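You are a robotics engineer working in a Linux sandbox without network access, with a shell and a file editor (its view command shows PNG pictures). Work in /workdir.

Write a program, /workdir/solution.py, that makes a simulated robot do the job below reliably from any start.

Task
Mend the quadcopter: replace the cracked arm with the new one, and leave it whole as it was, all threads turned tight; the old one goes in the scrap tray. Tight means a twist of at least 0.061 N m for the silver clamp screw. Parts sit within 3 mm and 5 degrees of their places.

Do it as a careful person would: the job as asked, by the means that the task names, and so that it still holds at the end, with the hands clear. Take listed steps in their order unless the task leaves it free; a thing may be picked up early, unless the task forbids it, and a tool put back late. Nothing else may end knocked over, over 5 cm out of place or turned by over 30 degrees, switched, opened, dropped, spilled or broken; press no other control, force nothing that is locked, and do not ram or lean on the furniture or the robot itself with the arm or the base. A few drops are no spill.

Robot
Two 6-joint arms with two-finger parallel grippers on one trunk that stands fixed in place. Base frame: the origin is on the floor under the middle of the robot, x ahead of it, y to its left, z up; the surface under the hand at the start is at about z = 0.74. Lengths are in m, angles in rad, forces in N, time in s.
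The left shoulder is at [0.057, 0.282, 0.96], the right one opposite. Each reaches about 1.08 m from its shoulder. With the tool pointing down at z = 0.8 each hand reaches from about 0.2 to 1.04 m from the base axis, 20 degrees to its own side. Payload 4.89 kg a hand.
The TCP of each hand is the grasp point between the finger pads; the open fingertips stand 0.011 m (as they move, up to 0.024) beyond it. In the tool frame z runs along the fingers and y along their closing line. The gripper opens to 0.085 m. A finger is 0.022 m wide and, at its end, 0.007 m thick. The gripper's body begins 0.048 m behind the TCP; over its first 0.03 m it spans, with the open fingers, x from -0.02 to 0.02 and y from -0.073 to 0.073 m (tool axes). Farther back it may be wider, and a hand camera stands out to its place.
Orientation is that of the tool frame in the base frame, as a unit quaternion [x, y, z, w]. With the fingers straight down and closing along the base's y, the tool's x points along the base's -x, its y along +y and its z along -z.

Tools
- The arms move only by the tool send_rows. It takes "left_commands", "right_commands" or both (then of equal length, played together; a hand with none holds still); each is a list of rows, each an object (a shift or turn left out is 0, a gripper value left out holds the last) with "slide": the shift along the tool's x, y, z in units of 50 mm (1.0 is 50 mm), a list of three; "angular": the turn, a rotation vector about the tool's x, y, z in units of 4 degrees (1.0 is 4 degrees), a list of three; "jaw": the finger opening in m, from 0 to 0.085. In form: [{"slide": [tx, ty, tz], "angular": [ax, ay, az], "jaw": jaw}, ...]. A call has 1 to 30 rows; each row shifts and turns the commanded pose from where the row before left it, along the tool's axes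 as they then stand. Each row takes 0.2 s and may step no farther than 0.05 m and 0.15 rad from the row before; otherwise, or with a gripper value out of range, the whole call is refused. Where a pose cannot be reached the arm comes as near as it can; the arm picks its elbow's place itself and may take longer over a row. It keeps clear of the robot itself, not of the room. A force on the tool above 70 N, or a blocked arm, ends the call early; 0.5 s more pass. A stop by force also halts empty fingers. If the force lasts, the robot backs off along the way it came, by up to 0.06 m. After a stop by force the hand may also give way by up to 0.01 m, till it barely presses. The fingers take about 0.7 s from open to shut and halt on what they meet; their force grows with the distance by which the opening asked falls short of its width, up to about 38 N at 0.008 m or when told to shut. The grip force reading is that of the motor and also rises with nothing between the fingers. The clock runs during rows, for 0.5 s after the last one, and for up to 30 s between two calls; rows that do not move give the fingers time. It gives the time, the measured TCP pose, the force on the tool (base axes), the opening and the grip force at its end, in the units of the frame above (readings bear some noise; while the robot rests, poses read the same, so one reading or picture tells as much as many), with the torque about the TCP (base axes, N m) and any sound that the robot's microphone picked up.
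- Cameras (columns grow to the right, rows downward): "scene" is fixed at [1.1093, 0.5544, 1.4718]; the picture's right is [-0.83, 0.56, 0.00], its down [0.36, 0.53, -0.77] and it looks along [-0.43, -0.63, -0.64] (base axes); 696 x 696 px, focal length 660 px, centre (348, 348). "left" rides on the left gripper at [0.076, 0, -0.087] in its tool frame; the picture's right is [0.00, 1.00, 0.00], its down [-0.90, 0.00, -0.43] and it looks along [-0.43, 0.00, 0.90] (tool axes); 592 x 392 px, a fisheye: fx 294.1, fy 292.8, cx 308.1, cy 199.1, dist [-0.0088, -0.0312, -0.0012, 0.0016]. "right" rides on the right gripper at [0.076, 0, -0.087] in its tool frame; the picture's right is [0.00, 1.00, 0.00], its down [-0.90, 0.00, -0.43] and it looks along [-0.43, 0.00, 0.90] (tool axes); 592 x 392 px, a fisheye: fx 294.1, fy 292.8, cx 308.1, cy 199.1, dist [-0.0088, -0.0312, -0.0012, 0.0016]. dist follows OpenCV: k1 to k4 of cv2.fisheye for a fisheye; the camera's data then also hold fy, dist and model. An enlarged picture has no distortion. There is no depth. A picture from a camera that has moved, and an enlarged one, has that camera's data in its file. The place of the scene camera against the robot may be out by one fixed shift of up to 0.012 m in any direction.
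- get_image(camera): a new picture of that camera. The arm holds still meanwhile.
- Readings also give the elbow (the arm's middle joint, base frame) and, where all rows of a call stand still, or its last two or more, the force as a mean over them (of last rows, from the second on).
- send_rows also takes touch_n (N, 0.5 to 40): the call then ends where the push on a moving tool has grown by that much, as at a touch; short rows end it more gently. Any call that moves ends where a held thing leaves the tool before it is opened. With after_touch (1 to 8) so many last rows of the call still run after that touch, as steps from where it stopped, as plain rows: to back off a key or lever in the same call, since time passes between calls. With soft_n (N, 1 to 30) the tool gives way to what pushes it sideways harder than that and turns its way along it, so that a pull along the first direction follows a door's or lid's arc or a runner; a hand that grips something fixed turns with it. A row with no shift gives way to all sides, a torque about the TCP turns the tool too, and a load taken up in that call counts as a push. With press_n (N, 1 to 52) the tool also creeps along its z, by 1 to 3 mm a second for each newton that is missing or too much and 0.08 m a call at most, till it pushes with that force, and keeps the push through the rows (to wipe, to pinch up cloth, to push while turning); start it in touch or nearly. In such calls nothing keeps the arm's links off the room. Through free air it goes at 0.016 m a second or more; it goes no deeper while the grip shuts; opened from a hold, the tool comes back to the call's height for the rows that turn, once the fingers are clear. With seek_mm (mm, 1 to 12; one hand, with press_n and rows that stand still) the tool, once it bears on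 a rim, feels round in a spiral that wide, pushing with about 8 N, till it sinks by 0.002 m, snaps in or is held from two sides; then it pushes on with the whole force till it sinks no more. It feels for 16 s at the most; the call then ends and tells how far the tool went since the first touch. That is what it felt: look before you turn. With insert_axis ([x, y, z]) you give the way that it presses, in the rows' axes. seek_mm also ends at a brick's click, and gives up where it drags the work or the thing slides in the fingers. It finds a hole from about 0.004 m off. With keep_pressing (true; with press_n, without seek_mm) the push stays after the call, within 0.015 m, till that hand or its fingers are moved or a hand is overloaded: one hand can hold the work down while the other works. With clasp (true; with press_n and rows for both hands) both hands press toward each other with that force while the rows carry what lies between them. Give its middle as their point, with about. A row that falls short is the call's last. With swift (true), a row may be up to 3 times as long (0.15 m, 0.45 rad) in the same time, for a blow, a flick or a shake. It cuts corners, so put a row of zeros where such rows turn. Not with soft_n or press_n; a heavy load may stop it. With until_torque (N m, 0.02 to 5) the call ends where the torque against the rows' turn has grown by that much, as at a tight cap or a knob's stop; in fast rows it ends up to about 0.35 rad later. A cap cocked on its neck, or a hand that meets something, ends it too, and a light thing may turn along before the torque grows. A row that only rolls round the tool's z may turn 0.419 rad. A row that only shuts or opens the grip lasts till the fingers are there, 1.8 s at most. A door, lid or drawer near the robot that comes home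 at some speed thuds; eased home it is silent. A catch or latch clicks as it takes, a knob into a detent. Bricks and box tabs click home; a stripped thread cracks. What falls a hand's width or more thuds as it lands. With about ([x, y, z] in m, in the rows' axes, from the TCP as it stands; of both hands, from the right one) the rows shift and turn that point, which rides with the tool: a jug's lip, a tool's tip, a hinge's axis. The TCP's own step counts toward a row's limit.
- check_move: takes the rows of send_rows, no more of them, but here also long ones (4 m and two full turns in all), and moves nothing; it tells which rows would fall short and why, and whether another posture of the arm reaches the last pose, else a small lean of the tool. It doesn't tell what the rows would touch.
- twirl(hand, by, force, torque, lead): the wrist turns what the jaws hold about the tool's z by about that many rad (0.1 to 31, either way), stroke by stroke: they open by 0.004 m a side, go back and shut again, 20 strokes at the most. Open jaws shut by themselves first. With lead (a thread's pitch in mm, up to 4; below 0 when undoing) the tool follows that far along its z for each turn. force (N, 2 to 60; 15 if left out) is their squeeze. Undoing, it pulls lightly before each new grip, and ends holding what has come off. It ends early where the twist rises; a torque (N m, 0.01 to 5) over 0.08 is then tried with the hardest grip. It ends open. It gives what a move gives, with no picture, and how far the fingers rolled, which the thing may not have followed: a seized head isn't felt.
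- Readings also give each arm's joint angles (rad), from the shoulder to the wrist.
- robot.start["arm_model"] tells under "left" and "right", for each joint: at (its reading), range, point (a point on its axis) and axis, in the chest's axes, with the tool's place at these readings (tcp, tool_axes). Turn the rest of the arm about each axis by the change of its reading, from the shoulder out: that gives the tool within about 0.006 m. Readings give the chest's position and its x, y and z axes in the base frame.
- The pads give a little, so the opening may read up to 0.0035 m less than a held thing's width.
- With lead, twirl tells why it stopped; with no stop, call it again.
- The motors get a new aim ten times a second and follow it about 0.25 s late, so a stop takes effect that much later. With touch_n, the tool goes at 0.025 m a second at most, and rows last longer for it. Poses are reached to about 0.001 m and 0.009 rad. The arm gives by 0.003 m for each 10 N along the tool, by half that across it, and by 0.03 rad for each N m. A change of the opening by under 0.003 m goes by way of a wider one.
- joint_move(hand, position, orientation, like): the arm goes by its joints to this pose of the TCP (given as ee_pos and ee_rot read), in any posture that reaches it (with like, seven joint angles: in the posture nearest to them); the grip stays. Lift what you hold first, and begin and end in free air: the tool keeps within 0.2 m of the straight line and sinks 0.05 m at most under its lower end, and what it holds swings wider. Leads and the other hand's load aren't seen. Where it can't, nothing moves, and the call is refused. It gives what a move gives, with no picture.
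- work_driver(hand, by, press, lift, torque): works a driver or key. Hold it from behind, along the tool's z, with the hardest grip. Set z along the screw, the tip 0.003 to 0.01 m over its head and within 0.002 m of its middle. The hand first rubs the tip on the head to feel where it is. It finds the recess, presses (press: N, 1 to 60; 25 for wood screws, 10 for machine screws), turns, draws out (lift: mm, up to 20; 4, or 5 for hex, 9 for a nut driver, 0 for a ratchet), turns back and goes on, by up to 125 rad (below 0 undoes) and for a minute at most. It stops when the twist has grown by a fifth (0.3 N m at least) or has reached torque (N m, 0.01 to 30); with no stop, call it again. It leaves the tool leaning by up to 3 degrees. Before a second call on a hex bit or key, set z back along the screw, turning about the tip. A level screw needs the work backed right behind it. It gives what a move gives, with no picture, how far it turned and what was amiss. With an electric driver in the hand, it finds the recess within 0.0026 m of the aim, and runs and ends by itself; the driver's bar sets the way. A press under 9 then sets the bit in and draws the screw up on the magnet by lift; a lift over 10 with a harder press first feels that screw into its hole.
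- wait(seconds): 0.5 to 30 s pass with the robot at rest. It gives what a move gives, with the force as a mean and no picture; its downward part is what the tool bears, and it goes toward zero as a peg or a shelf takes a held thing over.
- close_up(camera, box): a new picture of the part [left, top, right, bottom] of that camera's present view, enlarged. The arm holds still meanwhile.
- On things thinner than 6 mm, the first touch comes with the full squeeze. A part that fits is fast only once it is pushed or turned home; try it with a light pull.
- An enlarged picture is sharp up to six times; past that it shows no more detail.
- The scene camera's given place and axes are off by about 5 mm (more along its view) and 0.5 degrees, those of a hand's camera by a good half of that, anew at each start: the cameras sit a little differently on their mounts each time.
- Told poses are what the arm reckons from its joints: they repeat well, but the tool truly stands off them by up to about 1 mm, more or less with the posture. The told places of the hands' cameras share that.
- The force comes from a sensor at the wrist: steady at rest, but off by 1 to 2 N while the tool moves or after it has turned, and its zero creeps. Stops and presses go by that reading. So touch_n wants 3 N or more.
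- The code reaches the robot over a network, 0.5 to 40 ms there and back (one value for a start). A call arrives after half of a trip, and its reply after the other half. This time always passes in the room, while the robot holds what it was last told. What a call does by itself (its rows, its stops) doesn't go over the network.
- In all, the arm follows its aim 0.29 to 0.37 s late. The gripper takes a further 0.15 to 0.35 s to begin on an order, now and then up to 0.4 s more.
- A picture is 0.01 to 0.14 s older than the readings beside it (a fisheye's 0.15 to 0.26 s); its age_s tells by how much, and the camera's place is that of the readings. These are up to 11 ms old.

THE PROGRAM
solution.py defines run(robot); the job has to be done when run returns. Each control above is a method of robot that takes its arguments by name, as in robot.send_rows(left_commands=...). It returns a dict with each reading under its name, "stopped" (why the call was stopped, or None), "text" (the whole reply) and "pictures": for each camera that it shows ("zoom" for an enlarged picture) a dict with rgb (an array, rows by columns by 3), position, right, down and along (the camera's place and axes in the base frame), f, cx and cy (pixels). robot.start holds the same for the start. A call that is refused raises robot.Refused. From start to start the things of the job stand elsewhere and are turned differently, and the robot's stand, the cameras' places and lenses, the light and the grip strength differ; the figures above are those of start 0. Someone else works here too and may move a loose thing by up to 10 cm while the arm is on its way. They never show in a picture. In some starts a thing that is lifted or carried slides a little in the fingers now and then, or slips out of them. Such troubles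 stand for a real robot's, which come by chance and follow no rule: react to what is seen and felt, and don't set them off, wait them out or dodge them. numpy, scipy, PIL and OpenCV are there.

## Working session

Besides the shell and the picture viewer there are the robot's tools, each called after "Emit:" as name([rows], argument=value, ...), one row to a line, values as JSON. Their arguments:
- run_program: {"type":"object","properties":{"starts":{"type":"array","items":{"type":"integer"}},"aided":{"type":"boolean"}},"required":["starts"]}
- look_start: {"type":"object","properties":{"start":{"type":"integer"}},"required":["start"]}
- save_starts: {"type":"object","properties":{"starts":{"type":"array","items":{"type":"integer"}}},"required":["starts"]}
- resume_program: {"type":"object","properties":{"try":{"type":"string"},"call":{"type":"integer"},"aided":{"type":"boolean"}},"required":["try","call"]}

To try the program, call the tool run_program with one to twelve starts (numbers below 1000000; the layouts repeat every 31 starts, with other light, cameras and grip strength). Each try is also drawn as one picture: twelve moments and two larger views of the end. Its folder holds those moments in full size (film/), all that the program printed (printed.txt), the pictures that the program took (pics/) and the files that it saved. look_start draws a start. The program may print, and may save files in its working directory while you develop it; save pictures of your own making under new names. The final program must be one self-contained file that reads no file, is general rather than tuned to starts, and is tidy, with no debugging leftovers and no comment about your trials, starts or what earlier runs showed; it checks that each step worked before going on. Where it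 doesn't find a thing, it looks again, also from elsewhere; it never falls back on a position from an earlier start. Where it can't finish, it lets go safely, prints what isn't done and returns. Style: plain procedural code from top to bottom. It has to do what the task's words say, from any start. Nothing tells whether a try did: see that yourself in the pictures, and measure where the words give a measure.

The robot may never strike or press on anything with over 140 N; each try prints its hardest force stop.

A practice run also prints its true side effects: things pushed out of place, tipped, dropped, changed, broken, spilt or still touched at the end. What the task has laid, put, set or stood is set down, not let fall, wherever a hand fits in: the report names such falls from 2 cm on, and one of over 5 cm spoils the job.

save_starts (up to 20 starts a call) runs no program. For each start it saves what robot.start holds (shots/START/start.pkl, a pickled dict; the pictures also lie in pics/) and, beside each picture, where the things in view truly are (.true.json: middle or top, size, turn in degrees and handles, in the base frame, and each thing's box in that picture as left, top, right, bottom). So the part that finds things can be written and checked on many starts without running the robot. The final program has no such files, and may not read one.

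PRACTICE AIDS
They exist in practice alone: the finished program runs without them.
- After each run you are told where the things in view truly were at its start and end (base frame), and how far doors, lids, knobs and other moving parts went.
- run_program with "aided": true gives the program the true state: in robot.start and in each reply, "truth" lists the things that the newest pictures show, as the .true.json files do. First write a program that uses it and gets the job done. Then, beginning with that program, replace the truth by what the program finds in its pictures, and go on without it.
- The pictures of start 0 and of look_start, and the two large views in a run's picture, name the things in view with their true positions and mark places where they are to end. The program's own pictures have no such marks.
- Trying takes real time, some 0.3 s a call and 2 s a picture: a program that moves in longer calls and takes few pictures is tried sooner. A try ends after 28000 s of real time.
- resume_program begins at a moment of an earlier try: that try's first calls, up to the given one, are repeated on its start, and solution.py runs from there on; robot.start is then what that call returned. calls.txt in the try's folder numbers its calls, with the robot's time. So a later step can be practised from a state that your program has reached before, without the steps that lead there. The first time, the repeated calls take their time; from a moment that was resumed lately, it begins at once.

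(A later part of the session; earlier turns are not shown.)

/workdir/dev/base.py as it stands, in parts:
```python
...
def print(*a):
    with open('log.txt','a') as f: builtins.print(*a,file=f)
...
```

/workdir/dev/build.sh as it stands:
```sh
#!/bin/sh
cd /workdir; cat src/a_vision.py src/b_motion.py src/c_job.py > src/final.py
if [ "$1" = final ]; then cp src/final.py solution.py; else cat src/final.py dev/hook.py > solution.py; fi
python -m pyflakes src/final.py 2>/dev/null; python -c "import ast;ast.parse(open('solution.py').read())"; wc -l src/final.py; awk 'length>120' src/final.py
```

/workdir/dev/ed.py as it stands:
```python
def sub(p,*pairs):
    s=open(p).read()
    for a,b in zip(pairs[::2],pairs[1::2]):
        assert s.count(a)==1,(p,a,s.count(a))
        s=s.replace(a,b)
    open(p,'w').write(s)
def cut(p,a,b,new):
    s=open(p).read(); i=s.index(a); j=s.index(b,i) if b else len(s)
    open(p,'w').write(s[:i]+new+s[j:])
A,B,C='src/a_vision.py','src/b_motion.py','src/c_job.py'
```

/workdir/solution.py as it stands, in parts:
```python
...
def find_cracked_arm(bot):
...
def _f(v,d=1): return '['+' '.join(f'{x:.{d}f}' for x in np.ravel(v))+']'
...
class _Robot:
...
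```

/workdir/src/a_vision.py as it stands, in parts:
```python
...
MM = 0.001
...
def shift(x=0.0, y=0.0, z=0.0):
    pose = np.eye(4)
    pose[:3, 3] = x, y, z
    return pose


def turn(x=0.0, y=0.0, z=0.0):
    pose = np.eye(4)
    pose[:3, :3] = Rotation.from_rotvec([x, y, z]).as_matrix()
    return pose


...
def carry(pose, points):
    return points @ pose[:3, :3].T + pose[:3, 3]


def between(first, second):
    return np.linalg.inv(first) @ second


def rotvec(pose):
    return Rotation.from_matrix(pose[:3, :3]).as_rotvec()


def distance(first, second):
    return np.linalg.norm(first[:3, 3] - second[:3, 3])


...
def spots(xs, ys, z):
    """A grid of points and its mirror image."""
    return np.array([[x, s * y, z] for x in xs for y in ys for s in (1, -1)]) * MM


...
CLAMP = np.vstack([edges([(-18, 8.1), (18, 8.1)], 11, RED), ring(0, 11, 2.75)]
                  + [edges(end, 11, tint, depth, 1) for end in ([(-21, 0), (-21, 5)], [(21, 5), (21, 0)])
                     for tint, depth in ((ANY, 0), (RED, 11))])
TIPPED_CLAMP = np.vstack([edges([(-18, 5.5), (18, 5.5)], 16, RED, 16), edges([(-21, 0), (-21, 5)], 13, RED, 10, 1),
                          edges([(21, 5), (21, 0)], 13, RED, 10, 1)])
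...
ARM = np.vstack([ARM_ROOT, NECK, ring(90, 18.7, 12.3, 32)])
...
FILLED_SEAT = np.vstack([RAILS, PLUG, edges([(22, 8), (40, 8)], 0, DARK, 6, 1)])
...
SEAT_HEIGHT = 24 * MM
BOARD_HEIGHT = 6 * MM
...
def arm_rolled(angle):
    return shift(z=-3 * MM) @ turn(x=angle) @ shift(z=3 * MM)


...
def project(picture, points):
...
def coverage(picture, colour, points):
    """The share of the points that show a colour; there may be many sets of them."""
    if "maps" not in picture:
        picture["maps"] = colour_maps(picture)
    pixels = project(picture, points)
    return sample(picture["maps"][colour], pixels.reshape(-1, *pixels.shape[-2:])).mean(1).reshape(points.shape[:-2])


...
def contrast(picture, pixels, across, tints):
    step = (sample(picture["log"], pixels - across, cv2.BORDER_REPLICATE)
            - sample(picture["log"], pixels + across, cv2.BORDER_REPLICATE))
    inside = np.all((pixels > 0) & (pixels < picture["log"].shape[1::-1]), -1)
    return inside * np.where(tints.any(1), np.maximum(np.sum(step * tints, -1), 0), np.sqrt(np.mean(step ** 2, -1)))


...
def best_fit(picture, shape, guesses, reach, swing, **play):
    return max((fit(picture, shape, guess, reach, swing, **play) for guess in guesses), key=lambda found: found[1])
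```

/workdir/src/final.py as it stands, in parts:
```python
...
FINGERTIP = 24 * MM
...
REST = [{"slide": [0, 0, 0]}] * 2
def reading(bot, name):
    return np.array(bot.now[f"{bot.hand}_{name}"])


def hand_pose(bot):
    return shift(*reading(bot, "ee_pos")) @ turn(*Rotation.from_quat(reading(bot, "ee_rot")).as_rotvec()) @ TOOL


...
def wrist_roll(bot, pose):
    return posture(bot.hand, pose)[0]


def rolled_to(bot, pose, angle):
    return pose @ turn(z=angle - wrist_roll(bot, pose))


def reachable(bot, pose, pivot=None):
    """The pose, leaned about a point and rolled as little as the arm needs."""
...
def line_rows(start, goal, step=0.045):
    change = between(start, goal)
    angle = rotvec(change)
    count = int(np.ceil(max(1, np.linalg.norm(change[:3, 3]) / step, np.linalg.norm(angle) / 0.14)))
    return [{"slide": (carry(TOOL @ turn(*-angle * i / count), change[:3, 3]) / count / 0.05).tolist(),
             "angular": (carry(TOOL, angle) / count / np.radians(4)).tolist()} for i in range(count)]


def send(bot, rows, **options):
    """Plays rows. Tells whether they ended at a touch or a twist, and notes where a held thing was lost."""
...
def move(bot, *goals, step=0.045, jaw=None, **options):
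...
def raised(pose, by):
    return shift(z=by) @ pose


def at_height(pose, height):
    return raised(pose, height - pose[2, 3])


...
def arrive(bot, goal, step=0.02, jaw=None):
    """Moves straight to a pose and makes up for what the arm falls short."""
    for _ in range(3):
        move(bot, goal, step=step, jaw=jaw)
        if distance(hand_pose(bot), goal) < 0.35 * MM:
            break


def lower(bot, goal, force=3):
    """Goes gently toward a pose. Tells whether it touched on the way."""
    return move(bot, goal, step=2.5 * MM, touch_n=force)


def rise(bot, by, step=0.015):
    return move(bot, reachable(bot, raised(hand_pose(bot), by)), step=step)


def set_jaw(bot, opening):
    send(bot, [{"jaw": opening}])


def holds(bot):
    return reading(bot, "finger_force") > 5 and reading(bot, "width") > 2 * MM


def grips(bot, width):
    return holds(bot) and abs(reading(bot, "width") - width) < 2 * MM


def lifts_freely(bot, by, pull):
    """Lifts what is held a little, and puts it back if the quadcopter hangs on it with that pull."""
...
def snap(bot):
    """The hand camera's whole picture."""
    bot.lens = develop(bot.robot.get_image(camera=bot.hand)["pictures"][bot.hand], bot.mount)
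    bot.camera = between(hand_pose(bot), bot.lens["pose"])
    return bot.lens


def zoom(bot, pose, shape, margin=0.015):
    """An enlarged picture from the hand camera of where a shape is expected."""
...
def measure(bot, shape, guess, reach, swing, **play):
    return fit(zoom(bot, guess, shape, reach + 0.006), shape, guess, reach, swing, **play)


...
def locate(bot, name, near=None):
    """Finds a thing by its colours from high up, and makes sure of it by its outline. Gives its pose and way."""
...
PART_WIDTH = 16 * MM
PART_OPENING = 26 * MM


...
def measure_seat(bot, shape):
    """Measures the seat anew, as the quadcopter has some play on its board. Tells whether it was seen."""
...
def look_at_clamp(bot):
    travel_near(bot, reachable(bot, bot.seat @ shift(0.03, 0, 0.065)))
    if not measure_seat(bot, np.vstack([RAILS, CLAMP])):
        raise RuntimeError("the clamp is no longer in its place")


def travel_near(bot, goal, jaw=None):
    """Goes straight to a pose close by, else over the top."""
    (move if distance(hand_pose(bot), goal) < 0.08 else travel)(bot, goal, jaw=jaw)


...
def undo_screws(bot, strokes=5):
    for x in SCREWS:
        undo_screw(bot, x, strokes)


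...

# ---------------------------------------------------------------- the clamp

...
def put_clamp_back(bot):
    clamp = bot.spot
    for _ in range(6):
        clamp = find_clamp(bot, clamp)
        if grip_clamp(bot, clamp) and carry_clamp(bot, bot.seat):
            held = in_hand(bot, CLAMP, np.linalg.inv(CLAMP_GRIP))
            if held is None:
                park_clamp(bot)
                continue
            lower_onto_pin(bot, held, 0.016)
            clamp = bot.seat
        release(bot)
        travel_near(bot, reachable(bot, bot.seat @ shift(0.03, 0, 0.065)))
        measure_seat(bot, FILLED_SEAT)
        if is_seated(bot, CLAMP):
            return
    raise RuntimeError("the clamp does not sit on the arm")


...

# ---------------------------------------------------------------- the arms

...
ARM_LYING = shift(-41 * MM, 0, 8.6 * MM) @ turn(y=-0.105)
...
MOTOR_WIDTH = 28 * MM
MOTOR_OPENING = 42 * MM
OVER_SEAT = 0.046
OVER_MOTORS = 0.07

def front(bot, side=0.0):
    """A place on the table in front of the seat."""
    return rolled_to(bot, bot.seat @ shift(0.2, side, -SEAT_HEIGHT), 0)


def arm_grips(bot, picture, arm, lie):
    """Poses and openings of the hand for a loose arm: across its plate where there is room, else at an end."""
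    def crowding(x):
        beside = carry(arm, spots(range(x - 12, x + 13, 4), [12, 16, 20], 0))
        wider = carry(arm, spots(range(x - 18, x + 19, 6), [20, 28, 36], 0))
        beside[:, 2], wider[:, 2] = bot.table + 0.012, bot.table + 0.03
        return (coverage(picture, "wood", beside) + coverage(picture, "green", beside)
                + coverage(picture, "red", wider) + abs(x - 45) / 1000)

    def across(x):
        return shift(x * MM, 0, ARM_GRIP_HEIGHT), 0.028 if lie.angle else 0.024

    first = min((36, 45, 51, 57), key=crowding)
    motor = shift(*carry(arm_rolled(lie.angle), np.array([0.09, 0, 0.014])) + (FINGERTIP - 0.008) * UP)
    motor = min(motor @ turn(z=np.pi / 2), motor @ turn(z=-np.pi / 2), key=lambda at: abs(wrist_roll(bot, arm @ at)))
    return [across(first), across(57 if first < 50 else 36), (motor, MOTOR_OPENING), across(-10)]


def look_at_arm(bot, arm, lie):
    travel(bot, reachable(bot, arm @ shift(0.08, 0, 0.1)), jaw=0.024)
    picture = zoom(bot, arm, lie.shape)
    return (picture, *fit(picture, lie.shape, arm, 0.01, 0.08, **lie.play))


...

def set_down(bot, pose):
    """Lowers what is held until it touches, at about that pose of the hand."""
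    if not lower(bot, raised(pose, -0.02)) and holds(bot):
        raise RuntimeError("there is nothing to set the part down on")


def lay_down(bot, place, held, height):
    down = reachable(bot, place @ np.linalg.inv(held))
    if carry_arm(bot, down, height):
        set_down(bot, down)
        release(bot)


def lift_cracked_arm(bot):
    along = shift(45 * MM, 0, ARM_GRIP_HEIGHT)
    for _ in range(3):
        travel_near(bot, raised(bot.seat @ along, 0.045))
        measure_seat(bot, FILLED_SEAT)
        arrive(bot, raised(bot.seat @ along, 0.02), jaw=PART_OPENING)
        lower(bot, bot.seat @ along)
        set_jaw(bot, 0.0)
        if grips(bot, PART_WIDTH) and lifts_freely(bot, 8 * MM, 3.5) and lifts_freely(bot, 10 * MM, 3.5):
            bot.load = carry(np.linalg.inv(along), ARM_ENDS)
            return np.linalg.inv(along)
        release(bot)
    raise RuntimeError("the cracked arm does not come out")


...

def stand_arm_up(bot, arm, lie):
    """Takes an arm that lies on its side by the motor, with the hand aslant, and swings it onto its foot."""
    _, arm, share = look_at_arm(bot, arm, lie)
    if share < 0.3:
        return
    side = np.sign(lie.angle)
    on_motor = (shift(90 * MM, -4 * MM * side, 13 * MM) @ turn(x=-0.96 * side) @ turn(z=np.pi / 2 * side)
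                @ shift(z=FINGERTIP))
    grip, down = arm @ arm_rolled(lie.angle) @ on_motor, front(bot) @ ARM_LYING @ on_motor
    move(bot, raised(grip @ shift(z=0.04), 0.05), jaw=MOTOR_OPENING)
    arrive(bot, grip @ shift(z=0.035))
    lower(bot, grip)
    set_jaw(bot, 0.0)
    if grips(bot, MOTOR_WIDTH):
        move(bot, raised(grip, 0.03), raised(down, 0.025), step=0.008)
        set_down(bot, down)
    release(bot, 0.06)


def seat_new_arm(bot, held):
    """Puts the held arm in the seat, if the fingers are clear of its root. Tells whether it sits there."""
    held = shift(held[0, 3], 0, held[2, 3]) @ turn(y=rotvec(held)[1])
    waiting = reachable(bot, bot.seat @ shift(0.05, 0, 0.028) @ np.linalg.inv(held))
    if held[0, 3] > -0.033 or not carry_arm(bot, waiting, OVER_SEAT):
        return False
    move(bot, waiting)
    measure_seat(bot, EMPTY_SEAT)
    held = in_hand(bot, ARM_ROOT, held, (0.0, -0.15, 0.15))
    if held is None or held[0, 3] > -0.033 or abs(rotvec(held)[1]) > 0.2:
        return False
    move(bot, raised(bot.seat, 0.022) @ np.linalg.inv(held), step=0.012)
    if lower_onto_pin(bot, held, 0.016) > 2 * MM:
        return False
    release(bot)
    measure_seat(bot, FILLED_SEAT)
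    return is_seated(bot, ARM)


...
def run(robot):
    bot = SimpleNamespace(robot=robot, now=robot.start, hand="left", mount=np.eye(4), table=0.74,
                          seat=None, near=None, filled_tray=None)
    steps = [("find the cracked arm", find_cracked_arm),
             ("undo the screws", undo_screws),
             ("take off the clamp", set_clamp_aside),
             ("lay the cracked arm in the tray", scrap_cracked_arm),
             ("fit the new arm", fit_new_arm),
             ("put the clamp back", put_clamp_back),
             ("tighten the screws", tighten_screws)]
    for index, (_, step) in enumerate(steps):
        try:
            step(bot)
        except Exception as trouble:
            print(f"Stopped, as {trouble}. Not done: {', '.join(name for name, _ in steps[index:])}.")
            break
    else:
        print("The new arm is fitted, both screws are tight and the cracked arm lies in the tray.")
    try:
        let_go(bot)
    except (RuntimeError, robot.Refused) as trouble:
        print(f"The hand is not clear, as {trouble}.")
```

```bash
cd /workdir; python - <<'E'
import sys; sys.path.insert(0,'dev')
from ed import *
cut(C,'# ---------------------------------------------------------------- the clamp','# ---------------------------------------------------------------- the arms','''# ---------------------------------------------------------------- handling parts

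def front(bot, side=0.0):
    """A place on the table in front of the seat."""
    return rolled_to(bot, bot.seat @ shift(0.2, side, -SEAT_HEIGHT), 0)


def crosswise(bot, pose):
    return min(pose @ turn(z=np.pi / 2), pose @ turn(z=-np.pi / 2), key=lambda at: abs(wrist_roll(bot, at)))


def take(bot, grip, width, room=5 * MM):
    """Comes in along the fingers and shuts them. Tells whether they hold something of that width."""
    arrive(bot, grip @ shift(z=0.032), jaw=width + room)
    lower(bot, grip)
    set_jaw(bot, 0.0)
    return grips(bot, width)


def set_down(bot, pose):
    """Lowers what is held until it touches, at about that pose of the hand."""
    if not lower(bot, raised(pose, -0.02)) and holds(bot):
        raise RuntimeError("there is nothing to set the part down on")


def release(bot, by=0.04):
    if holds(bot):
        bot.near = hand_pose(bot)
    set_jaw(bot, float(reading(bot, "width")) + 0.01)
    rise(bot, by)


def swing_upright(bot, lying, upright, point, side, width):
    """Takes a part that lies on its side at a point of it, with the hand aslant, and stands it upright."""
    aslant = shift(*np.array(point) * [MM, side * MM, MM]) @ turn(x=-0.96 * side) @ turn(z=np.pi / 2 * side)
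    grip, down = (pose @ aslant @ shift(z=FINGERTIP) for pose in (lying, upright))
    move(bot, raised(grip @ shift(z=0.04), 0.05), jaw=width + 0.014)
    if take(bot, grip, width, 0.014):
        rise(bot, 0.03, step=0.008)
        send(bot, line_rows(hand_pose(bot), raised(down, 0.025), 0.008) + REST)
        if holds(bot):
            set_down(bot, down)
    release(bot, 0.06)


def in_hand(bot, shape, held, slants=(0.0,)):
    """Measures how a held part sits in the hand; None if it isn't there."""
    if not grips(bot, PART_WIDTH):
        return None
    hand = hand_pose(bot)
    picture = zoom(bot, hand @ held, shape)
    pads = hand @ shift(z=4 * MM - FINGERTIP)
    guesses = [pads @ turn(y=slant) @ between(pads, hand @ held) for slant in slants]
    pose, share = best_fit(picture, shape, guesses, 0.008, 0.02, rise=0.002, pitch=0.05)
    return between(hand, pose) if share > 0.5 else None


def lower_onto_pin(bot, held):
    """Lowers a held part onto the seat, feeling round a little if it catches. Gives the gap that is left."""
    home = bot.seat @ np.linalg.inv(held)
    for x, y in ((0, 0), (0.6, 0), (-0.6, 0), (0, 0.6), (0, -0.6), (0, 0)):
        aim = home @ shift(x * MM, y * MM)
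        arrive(bot, raised(aim, 0.016), step=0.008)
        lower(bot, raised(aim, -0.004), force=5)
        gap = hand_pose(bot)[2, 3] - home[2, 3]
        if gap < 2 * MM or not grips(bot, PART_WIDTH):
            break
    return gap


def is_seated(bot, shape):
    measure_seat(bot, FILLED_SEAT)
    pose, share = measure(bot, shape, bot.seat, 0.004, 0.1, rise=0.003, pitch=0.01)
    off = between(bot.seat, pose)
    return share > 0.5 and np.linalg.norm(off[:3, 3]) < 2.5 * MM and np.linalg.norm(rotvec(off)) < 0.06


# ---------------------------------------------------------------- the clamp

CLAMP_GRIP = shift(z=4 * MM + FINGERTIP)
CLAMP_LENGTH = 42 * MM


def carry_clamp(bot, goal):
    """Carries the clamp to over a pose, just high enough for its screws. Tells whether it is still held."""
    height = (raised(bot.seat, 0.025) @ CLAMP_GRIP)[2, 3]
    for pose, step in ((hand_pose(bot), 0.006), (reachable(bot, goal), 0.012)):
        if holds(bot):
            move(bot, at_height(pose, height), step=step)
    return holds(bot)


def park_clamp(bot, goal):
    if carry_clamp(bot, goal):
        set_down(bot, reachable(bot, goal))
    release(bot)


def head_side(picture, clamp):
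    """The side of a tipped clamp on which more of its screws shows."""
    points = spots(np.r_[-18:-8:0.5, 8:18:0.5], range(8, 18), 8)
    pixels, beside = (project(picture, carry(clamp @ shift(x), points)) for x in (0, 0.3 * MM))
    strength = contrast(picture, pixels[None], beside - pixels, np.zeros_like(points))
    return np.sign(np.sum(np.sign(points[:, 1]) * strength / (strength + 0.25)))


def stand_clamp_up(bot, clamp, heads):
    """Brings a tipped clamp to a free place by its ends or, if it lies there, stands it up. Gives that place."""
    place = front(bot, 0.12 * bot.free_side)
    place = rolled_to(bot, place, 2.9 * round(wrist_roll(bot, bot.seat) / np.pi))
    if distance(clamp, place) < 0.04:
        lying = clamp @ shift(0, -5.5 * MM * heads, 8 * MM) @ turn(x=-np.pi / 2 * heads)
        swing_upright(bot, lying, place, (0, -0.7, 10), -heads, CLAMP_LENGTH)
        return place
    grip = crosswise(bot, clamp @ shift(y=-7.5 * MM * np.sign(between(clamp, bot.seat)[1, 3])) @ CLAMP_GRIP)
    move(bot, raised(grip, 0.06))
    if take(bot, grip, CLAMP_LENGTH):
        park_clamp(bot, place @ between(clamp, grip))
        return place
    release(bot)
    return clamp


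def find_clamp(bot, clamp):
    """Measures the clamp where it should be, else looks for it. Keeps its ends the same way round."""
    enough = 0.6
    for _ in range(8):
        clamp = clamp if between(bot.seat, clamp)[0, 0] > 0 else clamp @ turn(z=np.pi)
        travel_near(bot, reachable(bot, at_height(clamp @ shift(0.03), bot.table + 0.095)))
        picture = zoom(bot, clamp, CLAMP)
        guesses = [at_height(clamp, bot.table + z) for z in (0, BOARD_HEIGHT, SEAT_HEIGHT, SEAT_HEIGHT + 0.008)]
        upright, share = best_fit(picture, CLAMP, guesses, 0.01, 0.2, rise=0.003)
        tipped, tipped_share = best_fit(picture, TIPPED_CLAMP, guesses[:2], 0.01, 0.2, rise=0.001)
        if tipped_share > max(share, 0.6):
            clamp, enough = stand_clamp_up(bot, tipped, head_side(picture, tipped)), 0.6
        elif share > enough:
            return upright
        else:
            clamp, enough = locate(bot, "clamp", bot.near)[0], 0.3
    raise RuntimeError("the clamp does not stand upright")


def set_clamp_aside(bot):
    """Stands the clamp, with its screws in it, on the freer side of the arm."""
    def spot(side):
        return bot.seat @ shift(0, 0.07 * side, BOARD_HEIGHT - SEAT_HEIGHT)

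    move(bot, reachable(bot, bot.seat @ shift(0.04, 0, 0.1)))
    picture, room = snap(bot), spots(range(-30, 31, 10), [0, 10, 20, 30], 0)
    bot.free_side = min((-1, 1), key=lambda side: coverage(picture, "dark", carry(spot(side), room)))
    bot.spot = spot(bot.free_side)
    look_at_clamp(bot)
    clamp = bot.seat
    for _ in range(5):
        if not take(bot, reachable(bot, clamp @ CLAMP_GRIP), PART_WIDTH):
            release(bot)
        elif lifts_freely(bot, 8 * MM, 3.5) or distance(clamp, bot.seat) > 0.01:
            park_clamp(bot, bot.spot @ CLAMP_GRIP)
            clamp = bot.spot
        else:
            release(bot)
            undo_screws(bot, 1)
        clamp = find_clamp(bot, clamp)
        if distance(clamp, bot.spot) < 0.01:
            return
    raise RuntimeError("the clamp could not be set aside")


def put_clamp_back(bot):
    clamp = bot.spot
    for _ in range(6):
        clamp = find_clamp(bot, clamp)
        if take(bot, reachable(bot, clamp @ CLAMP_GRIP), PART_WIDTH) and carry_clamp(bot, bot.seat):
            held = in_hand(bot, CLAMP, np.linalg.inv(CLAMP_GRIP))
            if held is None:
                park_clamp(bot, bot.spot @ CLAMP_GRIP)
                continue
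            lower_onto_pin(bot, held)
            clamp = bot.seat
        release(bot)
        travel_near(bot, reachable(bot, bot.seat @ shift(0.03, 0, 0.065)))
        if is_seated(bot, CLAMP):
            return
    raise RuntimeError("the clamp does not sit on the arm")


''')
s=open(C).read(); i=s.index('# ---------------------------------------------------------------- the arms')
a=s.index('def front(bot',i); b=s.index('def arm_grips',a); s=s[:a]+s[b:]
a=s.index('def set_down(bot',i); b=s.index('def lay_down',a); s=s[:a]+s[b:]
open(C,'w').write(s)
cut(C,'def stand_arm_up(bot','def seat_new_arm','''def stand_arm_up(bot, arm, lie):
    """Takes an arm that lies on its side by the motor and swings it onto its foot."""
    _, arm, share = look_at_arm(bot, arm, lie)
    if share > 0.3:
        lying = arm @ arm_rolled(lie.angle)
        swing_upright(bot, lying, front(bot) @ ARM_LYING, (90, -4, 13), np.sign(lie.angle), MOTOR_WIDTH)


''')
sub(C,'lower_onto_pin(bot, held, 0.016) > 2','lower_onto_pin(bot, held) > 2','''    measure_seat(bot, FILLED_SEAT)
    return is_seated(bot, ARM)''','''    return is_seated(bot, ARM)''',
'''    motor = min(motor @ turn(z=np.pi / 2), motor @ turn(z=-np.pi / 2), key=lambda at: abs(wrist_roll(bot, arm @ at)))
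    return [across(first), across(57 if first < 50 else 36), (motor, MOTOR_OPENING), across(-10)]''',
'''    motor = between(arm, crosswise(bot, arm @ motor))
    return [across(first), across(57 if first < 50 else 36), (motor, MOTOR_WIDTH + 0.014), across(-10)]''',
'''MOTOR_OPENING = 42 * MM
''','',
'''        arrive(bot, raised(bot.seat @ along, 0.02), jaw=PART_OPENING)
        lower(bot, bot.seat @ along)
        set_jaw(bot, 0.0)
        if grips(bot, PART_WIDTH) and lifts_freely(bot, 8 * MM, 3.5) and lifts_freely(bot, 10 * MM, 3.5):''',
'''        if take(bot, bot.seat @ along, PART_WIDTH, 0.01) and all(lifts_freely(bot, 9 * MM, 3.5) for _ in range(2)):''',
'''PART_OPENING = 26 * MM
''','',
'seat=None, near=None, filled_tray=None)','seat=None, spot=None, free_side=None, load=None, near=None, filled_tray=None)')
E
dev/build.sh; grep -h "set_clamp_aside/find_clamp/zoom" runs/0{16,18,19,20}_*/log.txt | grep -o "red\[[^]]*\]" | sort | uniq -c | sort -rn | awk '{printf "%s %s %s; ",$1,$2,$3}'
```

```text
1177 src/final.py
3 red[895 195; 3 red[859 159; 2 red[895 194; 2 red[860 160; 2 red[860 159; 2 red[860 130; 2 red[859 89; 2 red[859 158; 2 red[859 143; 2 red[825 125; 2 red[824 55; 2 red[824 123; 2 red[790 68; 2 red[788 87; 2 red[594 122; 1 red[895 196; 1 red[893 194; 1 red[860 91; 1 red[860 158; 1 red[858 160; 1 red[858 159; 1 red[858 158; 1 red[826 125; 1 red[825 54; 1 red[825 126; 1 red[824 125; 1 red[824 124; 1 red[823 124; 1 red[823 123; 1 red[790 88; 1 red[789 90; 
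```

```bash
cd /workdir; python - <<'E'
import sys; sys.path.insert(0,'dev')
from ed import *
sub(C,'elif lifts_freely(bot, 8 * MM, 3.5) or distance(clamp, bot.seat) > 0.01:','elif distance(clamp, bot.seat) > 0.01 or lifts_freely(bot, 8 * MM, 3.5):','distance(clamp, bot.spot) < 0.01','distance(clamp, bot.spot) < 0.025')
E
cat > dev/exp6.py <<'E'

def _exp(robot):
    bot = SimpleNamespace(robot=robot, now=robot.start, hand="left", mount=np.eye(4), table=0.74, seat=None, near=None, filled_tray=None)
    rng=np.random.default_rng(int(abs(robot.start['left_ee_pos'][0])*1e5)); U=rng.uniform
    find_cracked_arm(bot); undo_screws(bot); set_clamp_aside(bot); clamp=find_clamp(bot,bot.spot)
    def state():
        p=snap(bot); t=[t for t in p['truth'] if t['name']=='red arm clamp'][0]; sc=[t for t in p['truth'] if 'screw' in t['name']]
        T=between(bot.seat,shift(*t['centre'])@turn(z=np.radians(t['yaw'])))
        return f"{_f(T[:2,3]*1e3,0)}y{np.degrees(rotvec(T)[2]):.0f} t{t['tilt']} s{[round(1e3*np.linalg.norm(np.subtract(s['centre'],t['centre']))) for s in sc]}".replace(', ',','),t['tilt']
    for k in range(5):
        if not take(bot,reachable(bot,clamp@CLAMP_GRIP),PART_WIDTH): print('no grip'); break
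        a,b=(0.09,0.0) if rng.random()<0.5 else (0.02,0.11)
        carry_clamp(bot,bot.seat@shift(0,-a)); h=hand_pose(bot)
        rows=line_rows(h,h@shift(0,a-b),U(0.015,0.03)); rows[1]['jaw']=0.03
        send(bot,rows+REST); bot.near=hand_pose(bot); rise(bot,0.03)
        move(bot,reachable(bot,bot.seat@shift(0.04,-0.04,0.1))); s,tilt=state(); print(s,end=' ')
        clamp=find_clamp(bot,bot.spot)
        if tilt>25: print('->',state()[0],end='')
        print('; ',end='')
def run(robot):
    try: _exp(_Robot(robot))
    except (RuntimeError,IndexError) as e: print(e)
E
dev/build.sh; cat dev/exp6.py >> solution.py
```

```text
1177 src/final.py
```

Emit:
run_program(starts=[0,6,9,11,19,23], aided=true)

```text
start 0: the program ran to its end; ended at 310 s after 159 calls; force stops 0; side effects: none; picture: runs/021_start0/film.png
truly, at the start (base frame, m): new arm middle [0.625, 0.044, 0.761], turned -56.0 degrees; red arm clamp middle [0.824, 0.054, 0.769], turned 180.0 degrees; silver clamp screw middle [0.837, 0.054, 0.766], turned -135.0 degrees; silver clamp screw middle [0.811, 0.054, 0.766], turned -135.0 degrees; cracked arm middle [0.783, 0.054, 0.772], turned 180.0 degrees; scrap tray top [0.725, -0.176, 0.744], turned -160.0 degrees; scrap tray middle [0.725, -0.176, 0.755], turned -160.0 degrees
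truly, at the end (base frame, m): new arm middle [0.625, 0.044, 0.761], turned -56.0 degrees; red arm clamp middle [0.824, 0.114, 0.751], turned 173.0 degrees; silver clamp screw middle [0.836, 0.114, 0.76], turned 4.0 degrees; silver clamp screw middle [0.812, 0.114, 0.76], turned 39.0 degrees; cracked arm middle [0.783, 0.054, 0.772], turned 180.0 degrees; scrap tray top [0.725, -0.176, 0.744], turned -160.0 degrees; long-range quadcopter middle [0.893, 0.054, 0.778], turned -135.0 degrees; yellow hex driver middle [1.045, 0.192, 0.815], turned -135.0 degrees; scrap tray middle [0.725, -0.176, 0.755], turned -160.0 degrees; leaflet middle [1.068, -0.144, 0.873], turned -134.0 degrees
[-1 -49]y4 t0 s[15,16] ; [-0 -49]y4 t0 s[17,14] ; [-3 -46]y10 t0 s[16,16] ; [-1 -63]y0 t0 s[16,16] ; [-0 -60]y-7 t0 s[15,15] ;

start 6: the program ran to its end; ended at 315 s after 156 calls; force stops 0; side effects: none; picture: runs/021_start6/film.png
truly, at the start (base frame, m): new arm middle [0.638, 0.006, 0.761], turned -51.0 degrees; red arm clamp middle [0.895, 0.125, 0.769], turned 180.0 degrees; silver clamp screw middle [0.908, 0.125, 0.766], turned -135.0 degrees; silver clamp screw middle [0.882, 0.125, 0.766], turned -135.0 degrees; cracked arm middle [0.854, 0.125, 0.772], turned 180.0 degrees; scrap tray top [0.777, -0.119, 0.744], turned -121.0 degrees; scrap tray middle [0.777, -0.119, 0.755], turned -121.0 degrees
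truly, at the end (base frame, m): new arm middle [0.638, 0.006, 0.761], turned -51.0 degrees; red arm clamp middle [0.899, 0.193, 0.751], turned -174.0 degrees; silver clamp screw middle [0.913, 0.196, 0.76], turned -74.0 degrees; silver clamp screw middle [0.886, 0.194, 0.76], turned 45.0 degrees; cracked arm middle [0.854, 0.126, 0.772], turned 180.0 degrees; scrap tray top [0.777, -0.119, 0.744], turned -121.0 degrees; long-range quadcopter middle [0.964, 0.125, 0.778], turned -135.0 degrees; yellow hex driver middle [1.116, 0.263, 0.815], turned -135.0 degrees; scrap tray middle [0.777, -0.119, 0.755], turned -121.0 degrees; leaflet middle [1.148, -0.077, 0.873], turned -133.0 degrees
[-2 -62]y9 t0 s[15,15] ; [-4 -64]y3 t0 s[14,15] ; [-3 -50]y10 t0 s[16,16] ; [1 -59]y-8 t0 s[17,15] ; [-5 -67]y6 t0 s[17,16] ;

start 9: the program ran to its end; ended at 259 s after 131 calls; force stops 0; side effects: none; picture: runs/021_start9/film.png
truly, at the start (base frame, m): new arm middle [0.635, -0.092, 0.761], turned 142.0 degrees; red arm clamp middle [0.644, 0.071, 0.769], turned -135.0 degrees; silver clamp screw middle [0.653, 0.08, 0.766], turned -90.0 degrees; silver clamp screw middle [0.635, 0.062, 0.766], turned -90.0 degrees; cracked arm middle [0.615, 0.042, 0.772], turned -135.0 degrees; scrap tray top [0.767, -0.132, 0.744], turned -89.0 degrees; yellow hex driver middle [0.703, 0.325, 0.815], turned -90.0 degrees; long-range quadcopter middle [0.693, 0.12, 0.778], turned -90.0 degrees; leaflet middle [0.954, 0.12, 0.873], turned -88.0 degrees; scrap tray middle [0.767, -0.132, 0.755], turned -89.0 degrees; contact board middle [0.738, 0.595, 0.749], turned 88.0 degrees; white cell collar middle [0.673, 0.595, 0.744], turned -87.0 degrees
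truly, at the end (base frame, m): new arm middle [0.635, -0.092, 0.761], turned 142.0 degrees; red arm clamp middle [0.602, 0.112, 0.754], turned -124.0 degrees; silver clamp screw middle [0.61, 0.122, 0.753], turned 54.0 degrees; silver clamp screw middle [0.585, 0.109, 0.752], turned 18.0 degrees; cracked arm middle [0.617, 0.041, 0.772], turned -134.0 degrees; scrap tray top [0.767, -0.132, 0.744], turned -89.0 degrees; long-range quadcopter middle [0.693, 0.12, 0.778], turned -89.0 degrees; yellow hex driver middle [0.703, 0.325, 0.815], turned -90.0 degrees; scrap tray middle [0.767, -0.132, 0.755], turned -89.0 degrees; leaflet middle [0.954, 0.12, 0.873], turned -88.0 degrees
[-2 -67]y0 t0 s[16,17] ; [1 -64]y-7 t0 s[15,16] ; [-1 -50]y10 t20 s[14,17] ; no grip

start 11: the program ran to its end; ended at 332 s after 185 calls; force stops 0; side effects: none; picture: runs/021_start11/film.png
truly, at the start (base frame, m): new arm middle [0.514, -0.175, 0.761], turned -171.0 degrees; red arm clamp middle [0.594, 0.121, 0.769], turned -135.0 degrees; silver clamp screw middle [0.603, 0.13, 0.766], turned -90.0 degrees; silver clamp screw middle [0.585, 0.112, 0.766], turned -90.0 degrees; cracked arm middle [0.565, 0.092, 0.772], turned -135.0 degrees; scrap tray top [0.734, -0.09, 0.744], turned -90.0 degrees; yellow hex driver middle [0.653, 0.375, 0.815], turned -90.0 degrees; long-range quadcopter middle [0.643, 0.17, 0.778], turned -90.0 degrees; contact board middle [0.688, 0.645, 0.749], turned 88.0 degrees; white cell collar middle [0.623, 0.645, 0.744], turned -87.0 degrees; leaflet middle [0.907, 0.174, 0.873], turned -88.0 degrees; scrap tray middle [0.734, -0.09, 0.755], turned -90.0 degrees
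truly, at the end (base frame, m): new arm middle [0.514, -0.175, 0.761], turned -171.0 degrees; red arm clamp middle [0.562, 0.152, 0.751], turned -131.0 degrees; silver clamp screw middle [0.572, 0.163, 0.76], turned 160.0 degrees; silver clamp screw middle [0.553, 0.144, 0.76], turned 154.0 degrees; cracked arm middle [0.565, 0.092, 0.772], turned -135.0 degrees; scrap tray top [0.734, -0.09, 0.744], turned -90.0 degrees; long-range quadcopter middle [0.643, 0.17, 0.778], turned -90.0 degrees; yellow hex driver middle [0.653, 0.375, 0.815], turned -90.0 degrees; scrap tray middle [0.734, -0.09, 0.755], turned -90.0 degrees; leaflet middle [0.907, 0.174, 0.873], turned -88.0 degrees
[1 -53]y1 t0 s[16,16] ; [-1 -43]y-0 t0 s[15,17] ; [0 -50]y1 t0 s[16,16] ; [0 -61]y2 t0 s[15,15] ; [0 -45]y4 t0 s[17,15] ;

start 19: the program ran to its end; ended at 229 s after 119 calls; force stops 0; side effects: none; picture: runs/021_start19/film.png
truly, at the start (base frame, m): new arm middle [0.619, -0.074, 0.761], turned 16.0 degrees; red arm clamp middle [0.824, -0.016, 0.769], turned 180.0 degrees; silver clamp screw middle [0.837, -0.016, 0.766], turned -135.0 degrees; silver clamp screw middle [0.811, -0.016, 0.766], turned -135.0 degrees; cracked arm middle [0.783, -0.016, 0.772], turned 180.0 degrees; scrap tray top [0.748, -0.249, 0.744], turned -145.0 degrees; scrap tray middle [0.748, -0.249, 0.755], turned -145.0 degrees; long-range quadcopter middle [0.893, -0.016, 0.778], turned -135.0 degrees
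truly, at the end (base frame, m): new arm middle [0.619, -0.074, 0.761], turned 16.0 degrees; red arm clamp middle [0.825, 0.015, 0.751], turned 180.0 degrees; silver clamp screw middle [0.839, 0.015, 0.76], turned 54.0 degrees; silver clamp screw middle [0.81, 0.014, 0.76], turned 55.0 degrees; cracked arm middle [0.783, -0.017, 0.772], turned -180.0 degrees; scrap tray top [0.748, -0.249, 0.744], turned -145.0 degrees; long-range quadcopter middle [0.893, -0.016, 0.778], turned -134.0 degrees; yellow hex driver middle [1.045, 0.121, 0.815], turned -135.0 degrees; scrap tray middle [0.748, -0.249, 0.755], turned -145.0 degrees; leaflet middle [1.048, -0.239, 0.873], turned -134.0 degrees
the clamp could not be set aside

start 23: the program ran to its end; ended at 304 s after 160 calls; force stops 0; side effects: none; picture: runs/021_start23/film.png
truly, at the start (base frame, m): new arm middle [0.635, -0.044, 0.761], turned -82.0 degrees; red arm clamp middle [0.859, 0.09, 0.769], turned 180.0 degrees; silver clamp screw middle [0.872, 0.09, 0.766], turned -135.0 degrees; silver clamp screw middle [0.846, 0.09, 0.766], turned -135.0 degrees; cracked arm middle [0.818, 0.09, 0.772], turned 180.0 degrees; scrap tray top [0.774, -0.173, 0.744], turned -120.0 degrees; scrap tray middle [0.774, -0.173, 0.755], turned -120.0 degrees; yellow hex driver middle [1.081, 0.227, 0.815], turned -135.0 degrees; long-range quadcopter middle [0.928, 0.09, 0.778], turned -135.0 degrees
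truly, at the end (base frame, m): new arm middle [0.635, -0.044, 0.761], turned -82.0 degrees; red arm clamp middle [0.859, 0.143, 0.751], turned -179.0 degrees; silver clamp screw middle [0.871, 0.143, 0.76], turned 55.0 degrees; silver clamp screw middle [0.846, 0.144, 0.76], turned -30.0 degrees; cracked arm middle [0.818, 0.09, 0.772], turned 180.0 degrees; scrap tray top [0.774, -0.173, 0.744], turned -120.0 degrees; long-range quadcopter middle [0.929, 0.09, 0.778], turned -135.0 degrees; yellow hex driver middle [1.081, 0.227, 0.815], turned -135.0 degrees; scrap tray middle [0.774, -0.173, 0.755], turned -120.0 degrees; leaflet middle [1.109, -0.116, 0.873], turned -136.0 degrees
[-1 -43]y1 t0 s[15,14] ; [-0 -57]y-2 t0 s[15,14] ; [-1 -66]y0 t0 s[16,15] ; [-2 -49]y-2 t0 s[15,14] ; [1 -54]y1 t0 s[15,16] ;
```

```bash
cd /workdir; ls; ls runs | tail -20; cat dev/build.sh; wc -l src/*.py
```

```text
dev
pics
runs
shots
solution.py
src
src_v1
start0
019_start50
019_start51
020_start52
020_start53
020_start54
020_start55
020_start56
020_start57
020_start58
020_start59
020_start60
020_start61
020_start62
020_start63
021_start0
021_start11
021_start19
021_start23
021_start6
021_start9
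#!/bin/sh
cd /workdir; cat src/a_vision.py src/b_motion.py src/c_job.py > src/final.py
if [ "$1" = final ]; then cp src/final.py solution.py; else cat src/final.py dev/hook.py > solution.py; fi
python -m pyflakes src/final.py 2>/dev/null; python -c "import ast;ast.parse(open('solution.py').read())"; wc -l src/final.py; awk 'length>120' src/final.py
   338 src/a_vision.py
   239 src/b_motion.py
   600 src/c_job.py
  1177 src/final.py
  2354 total
```

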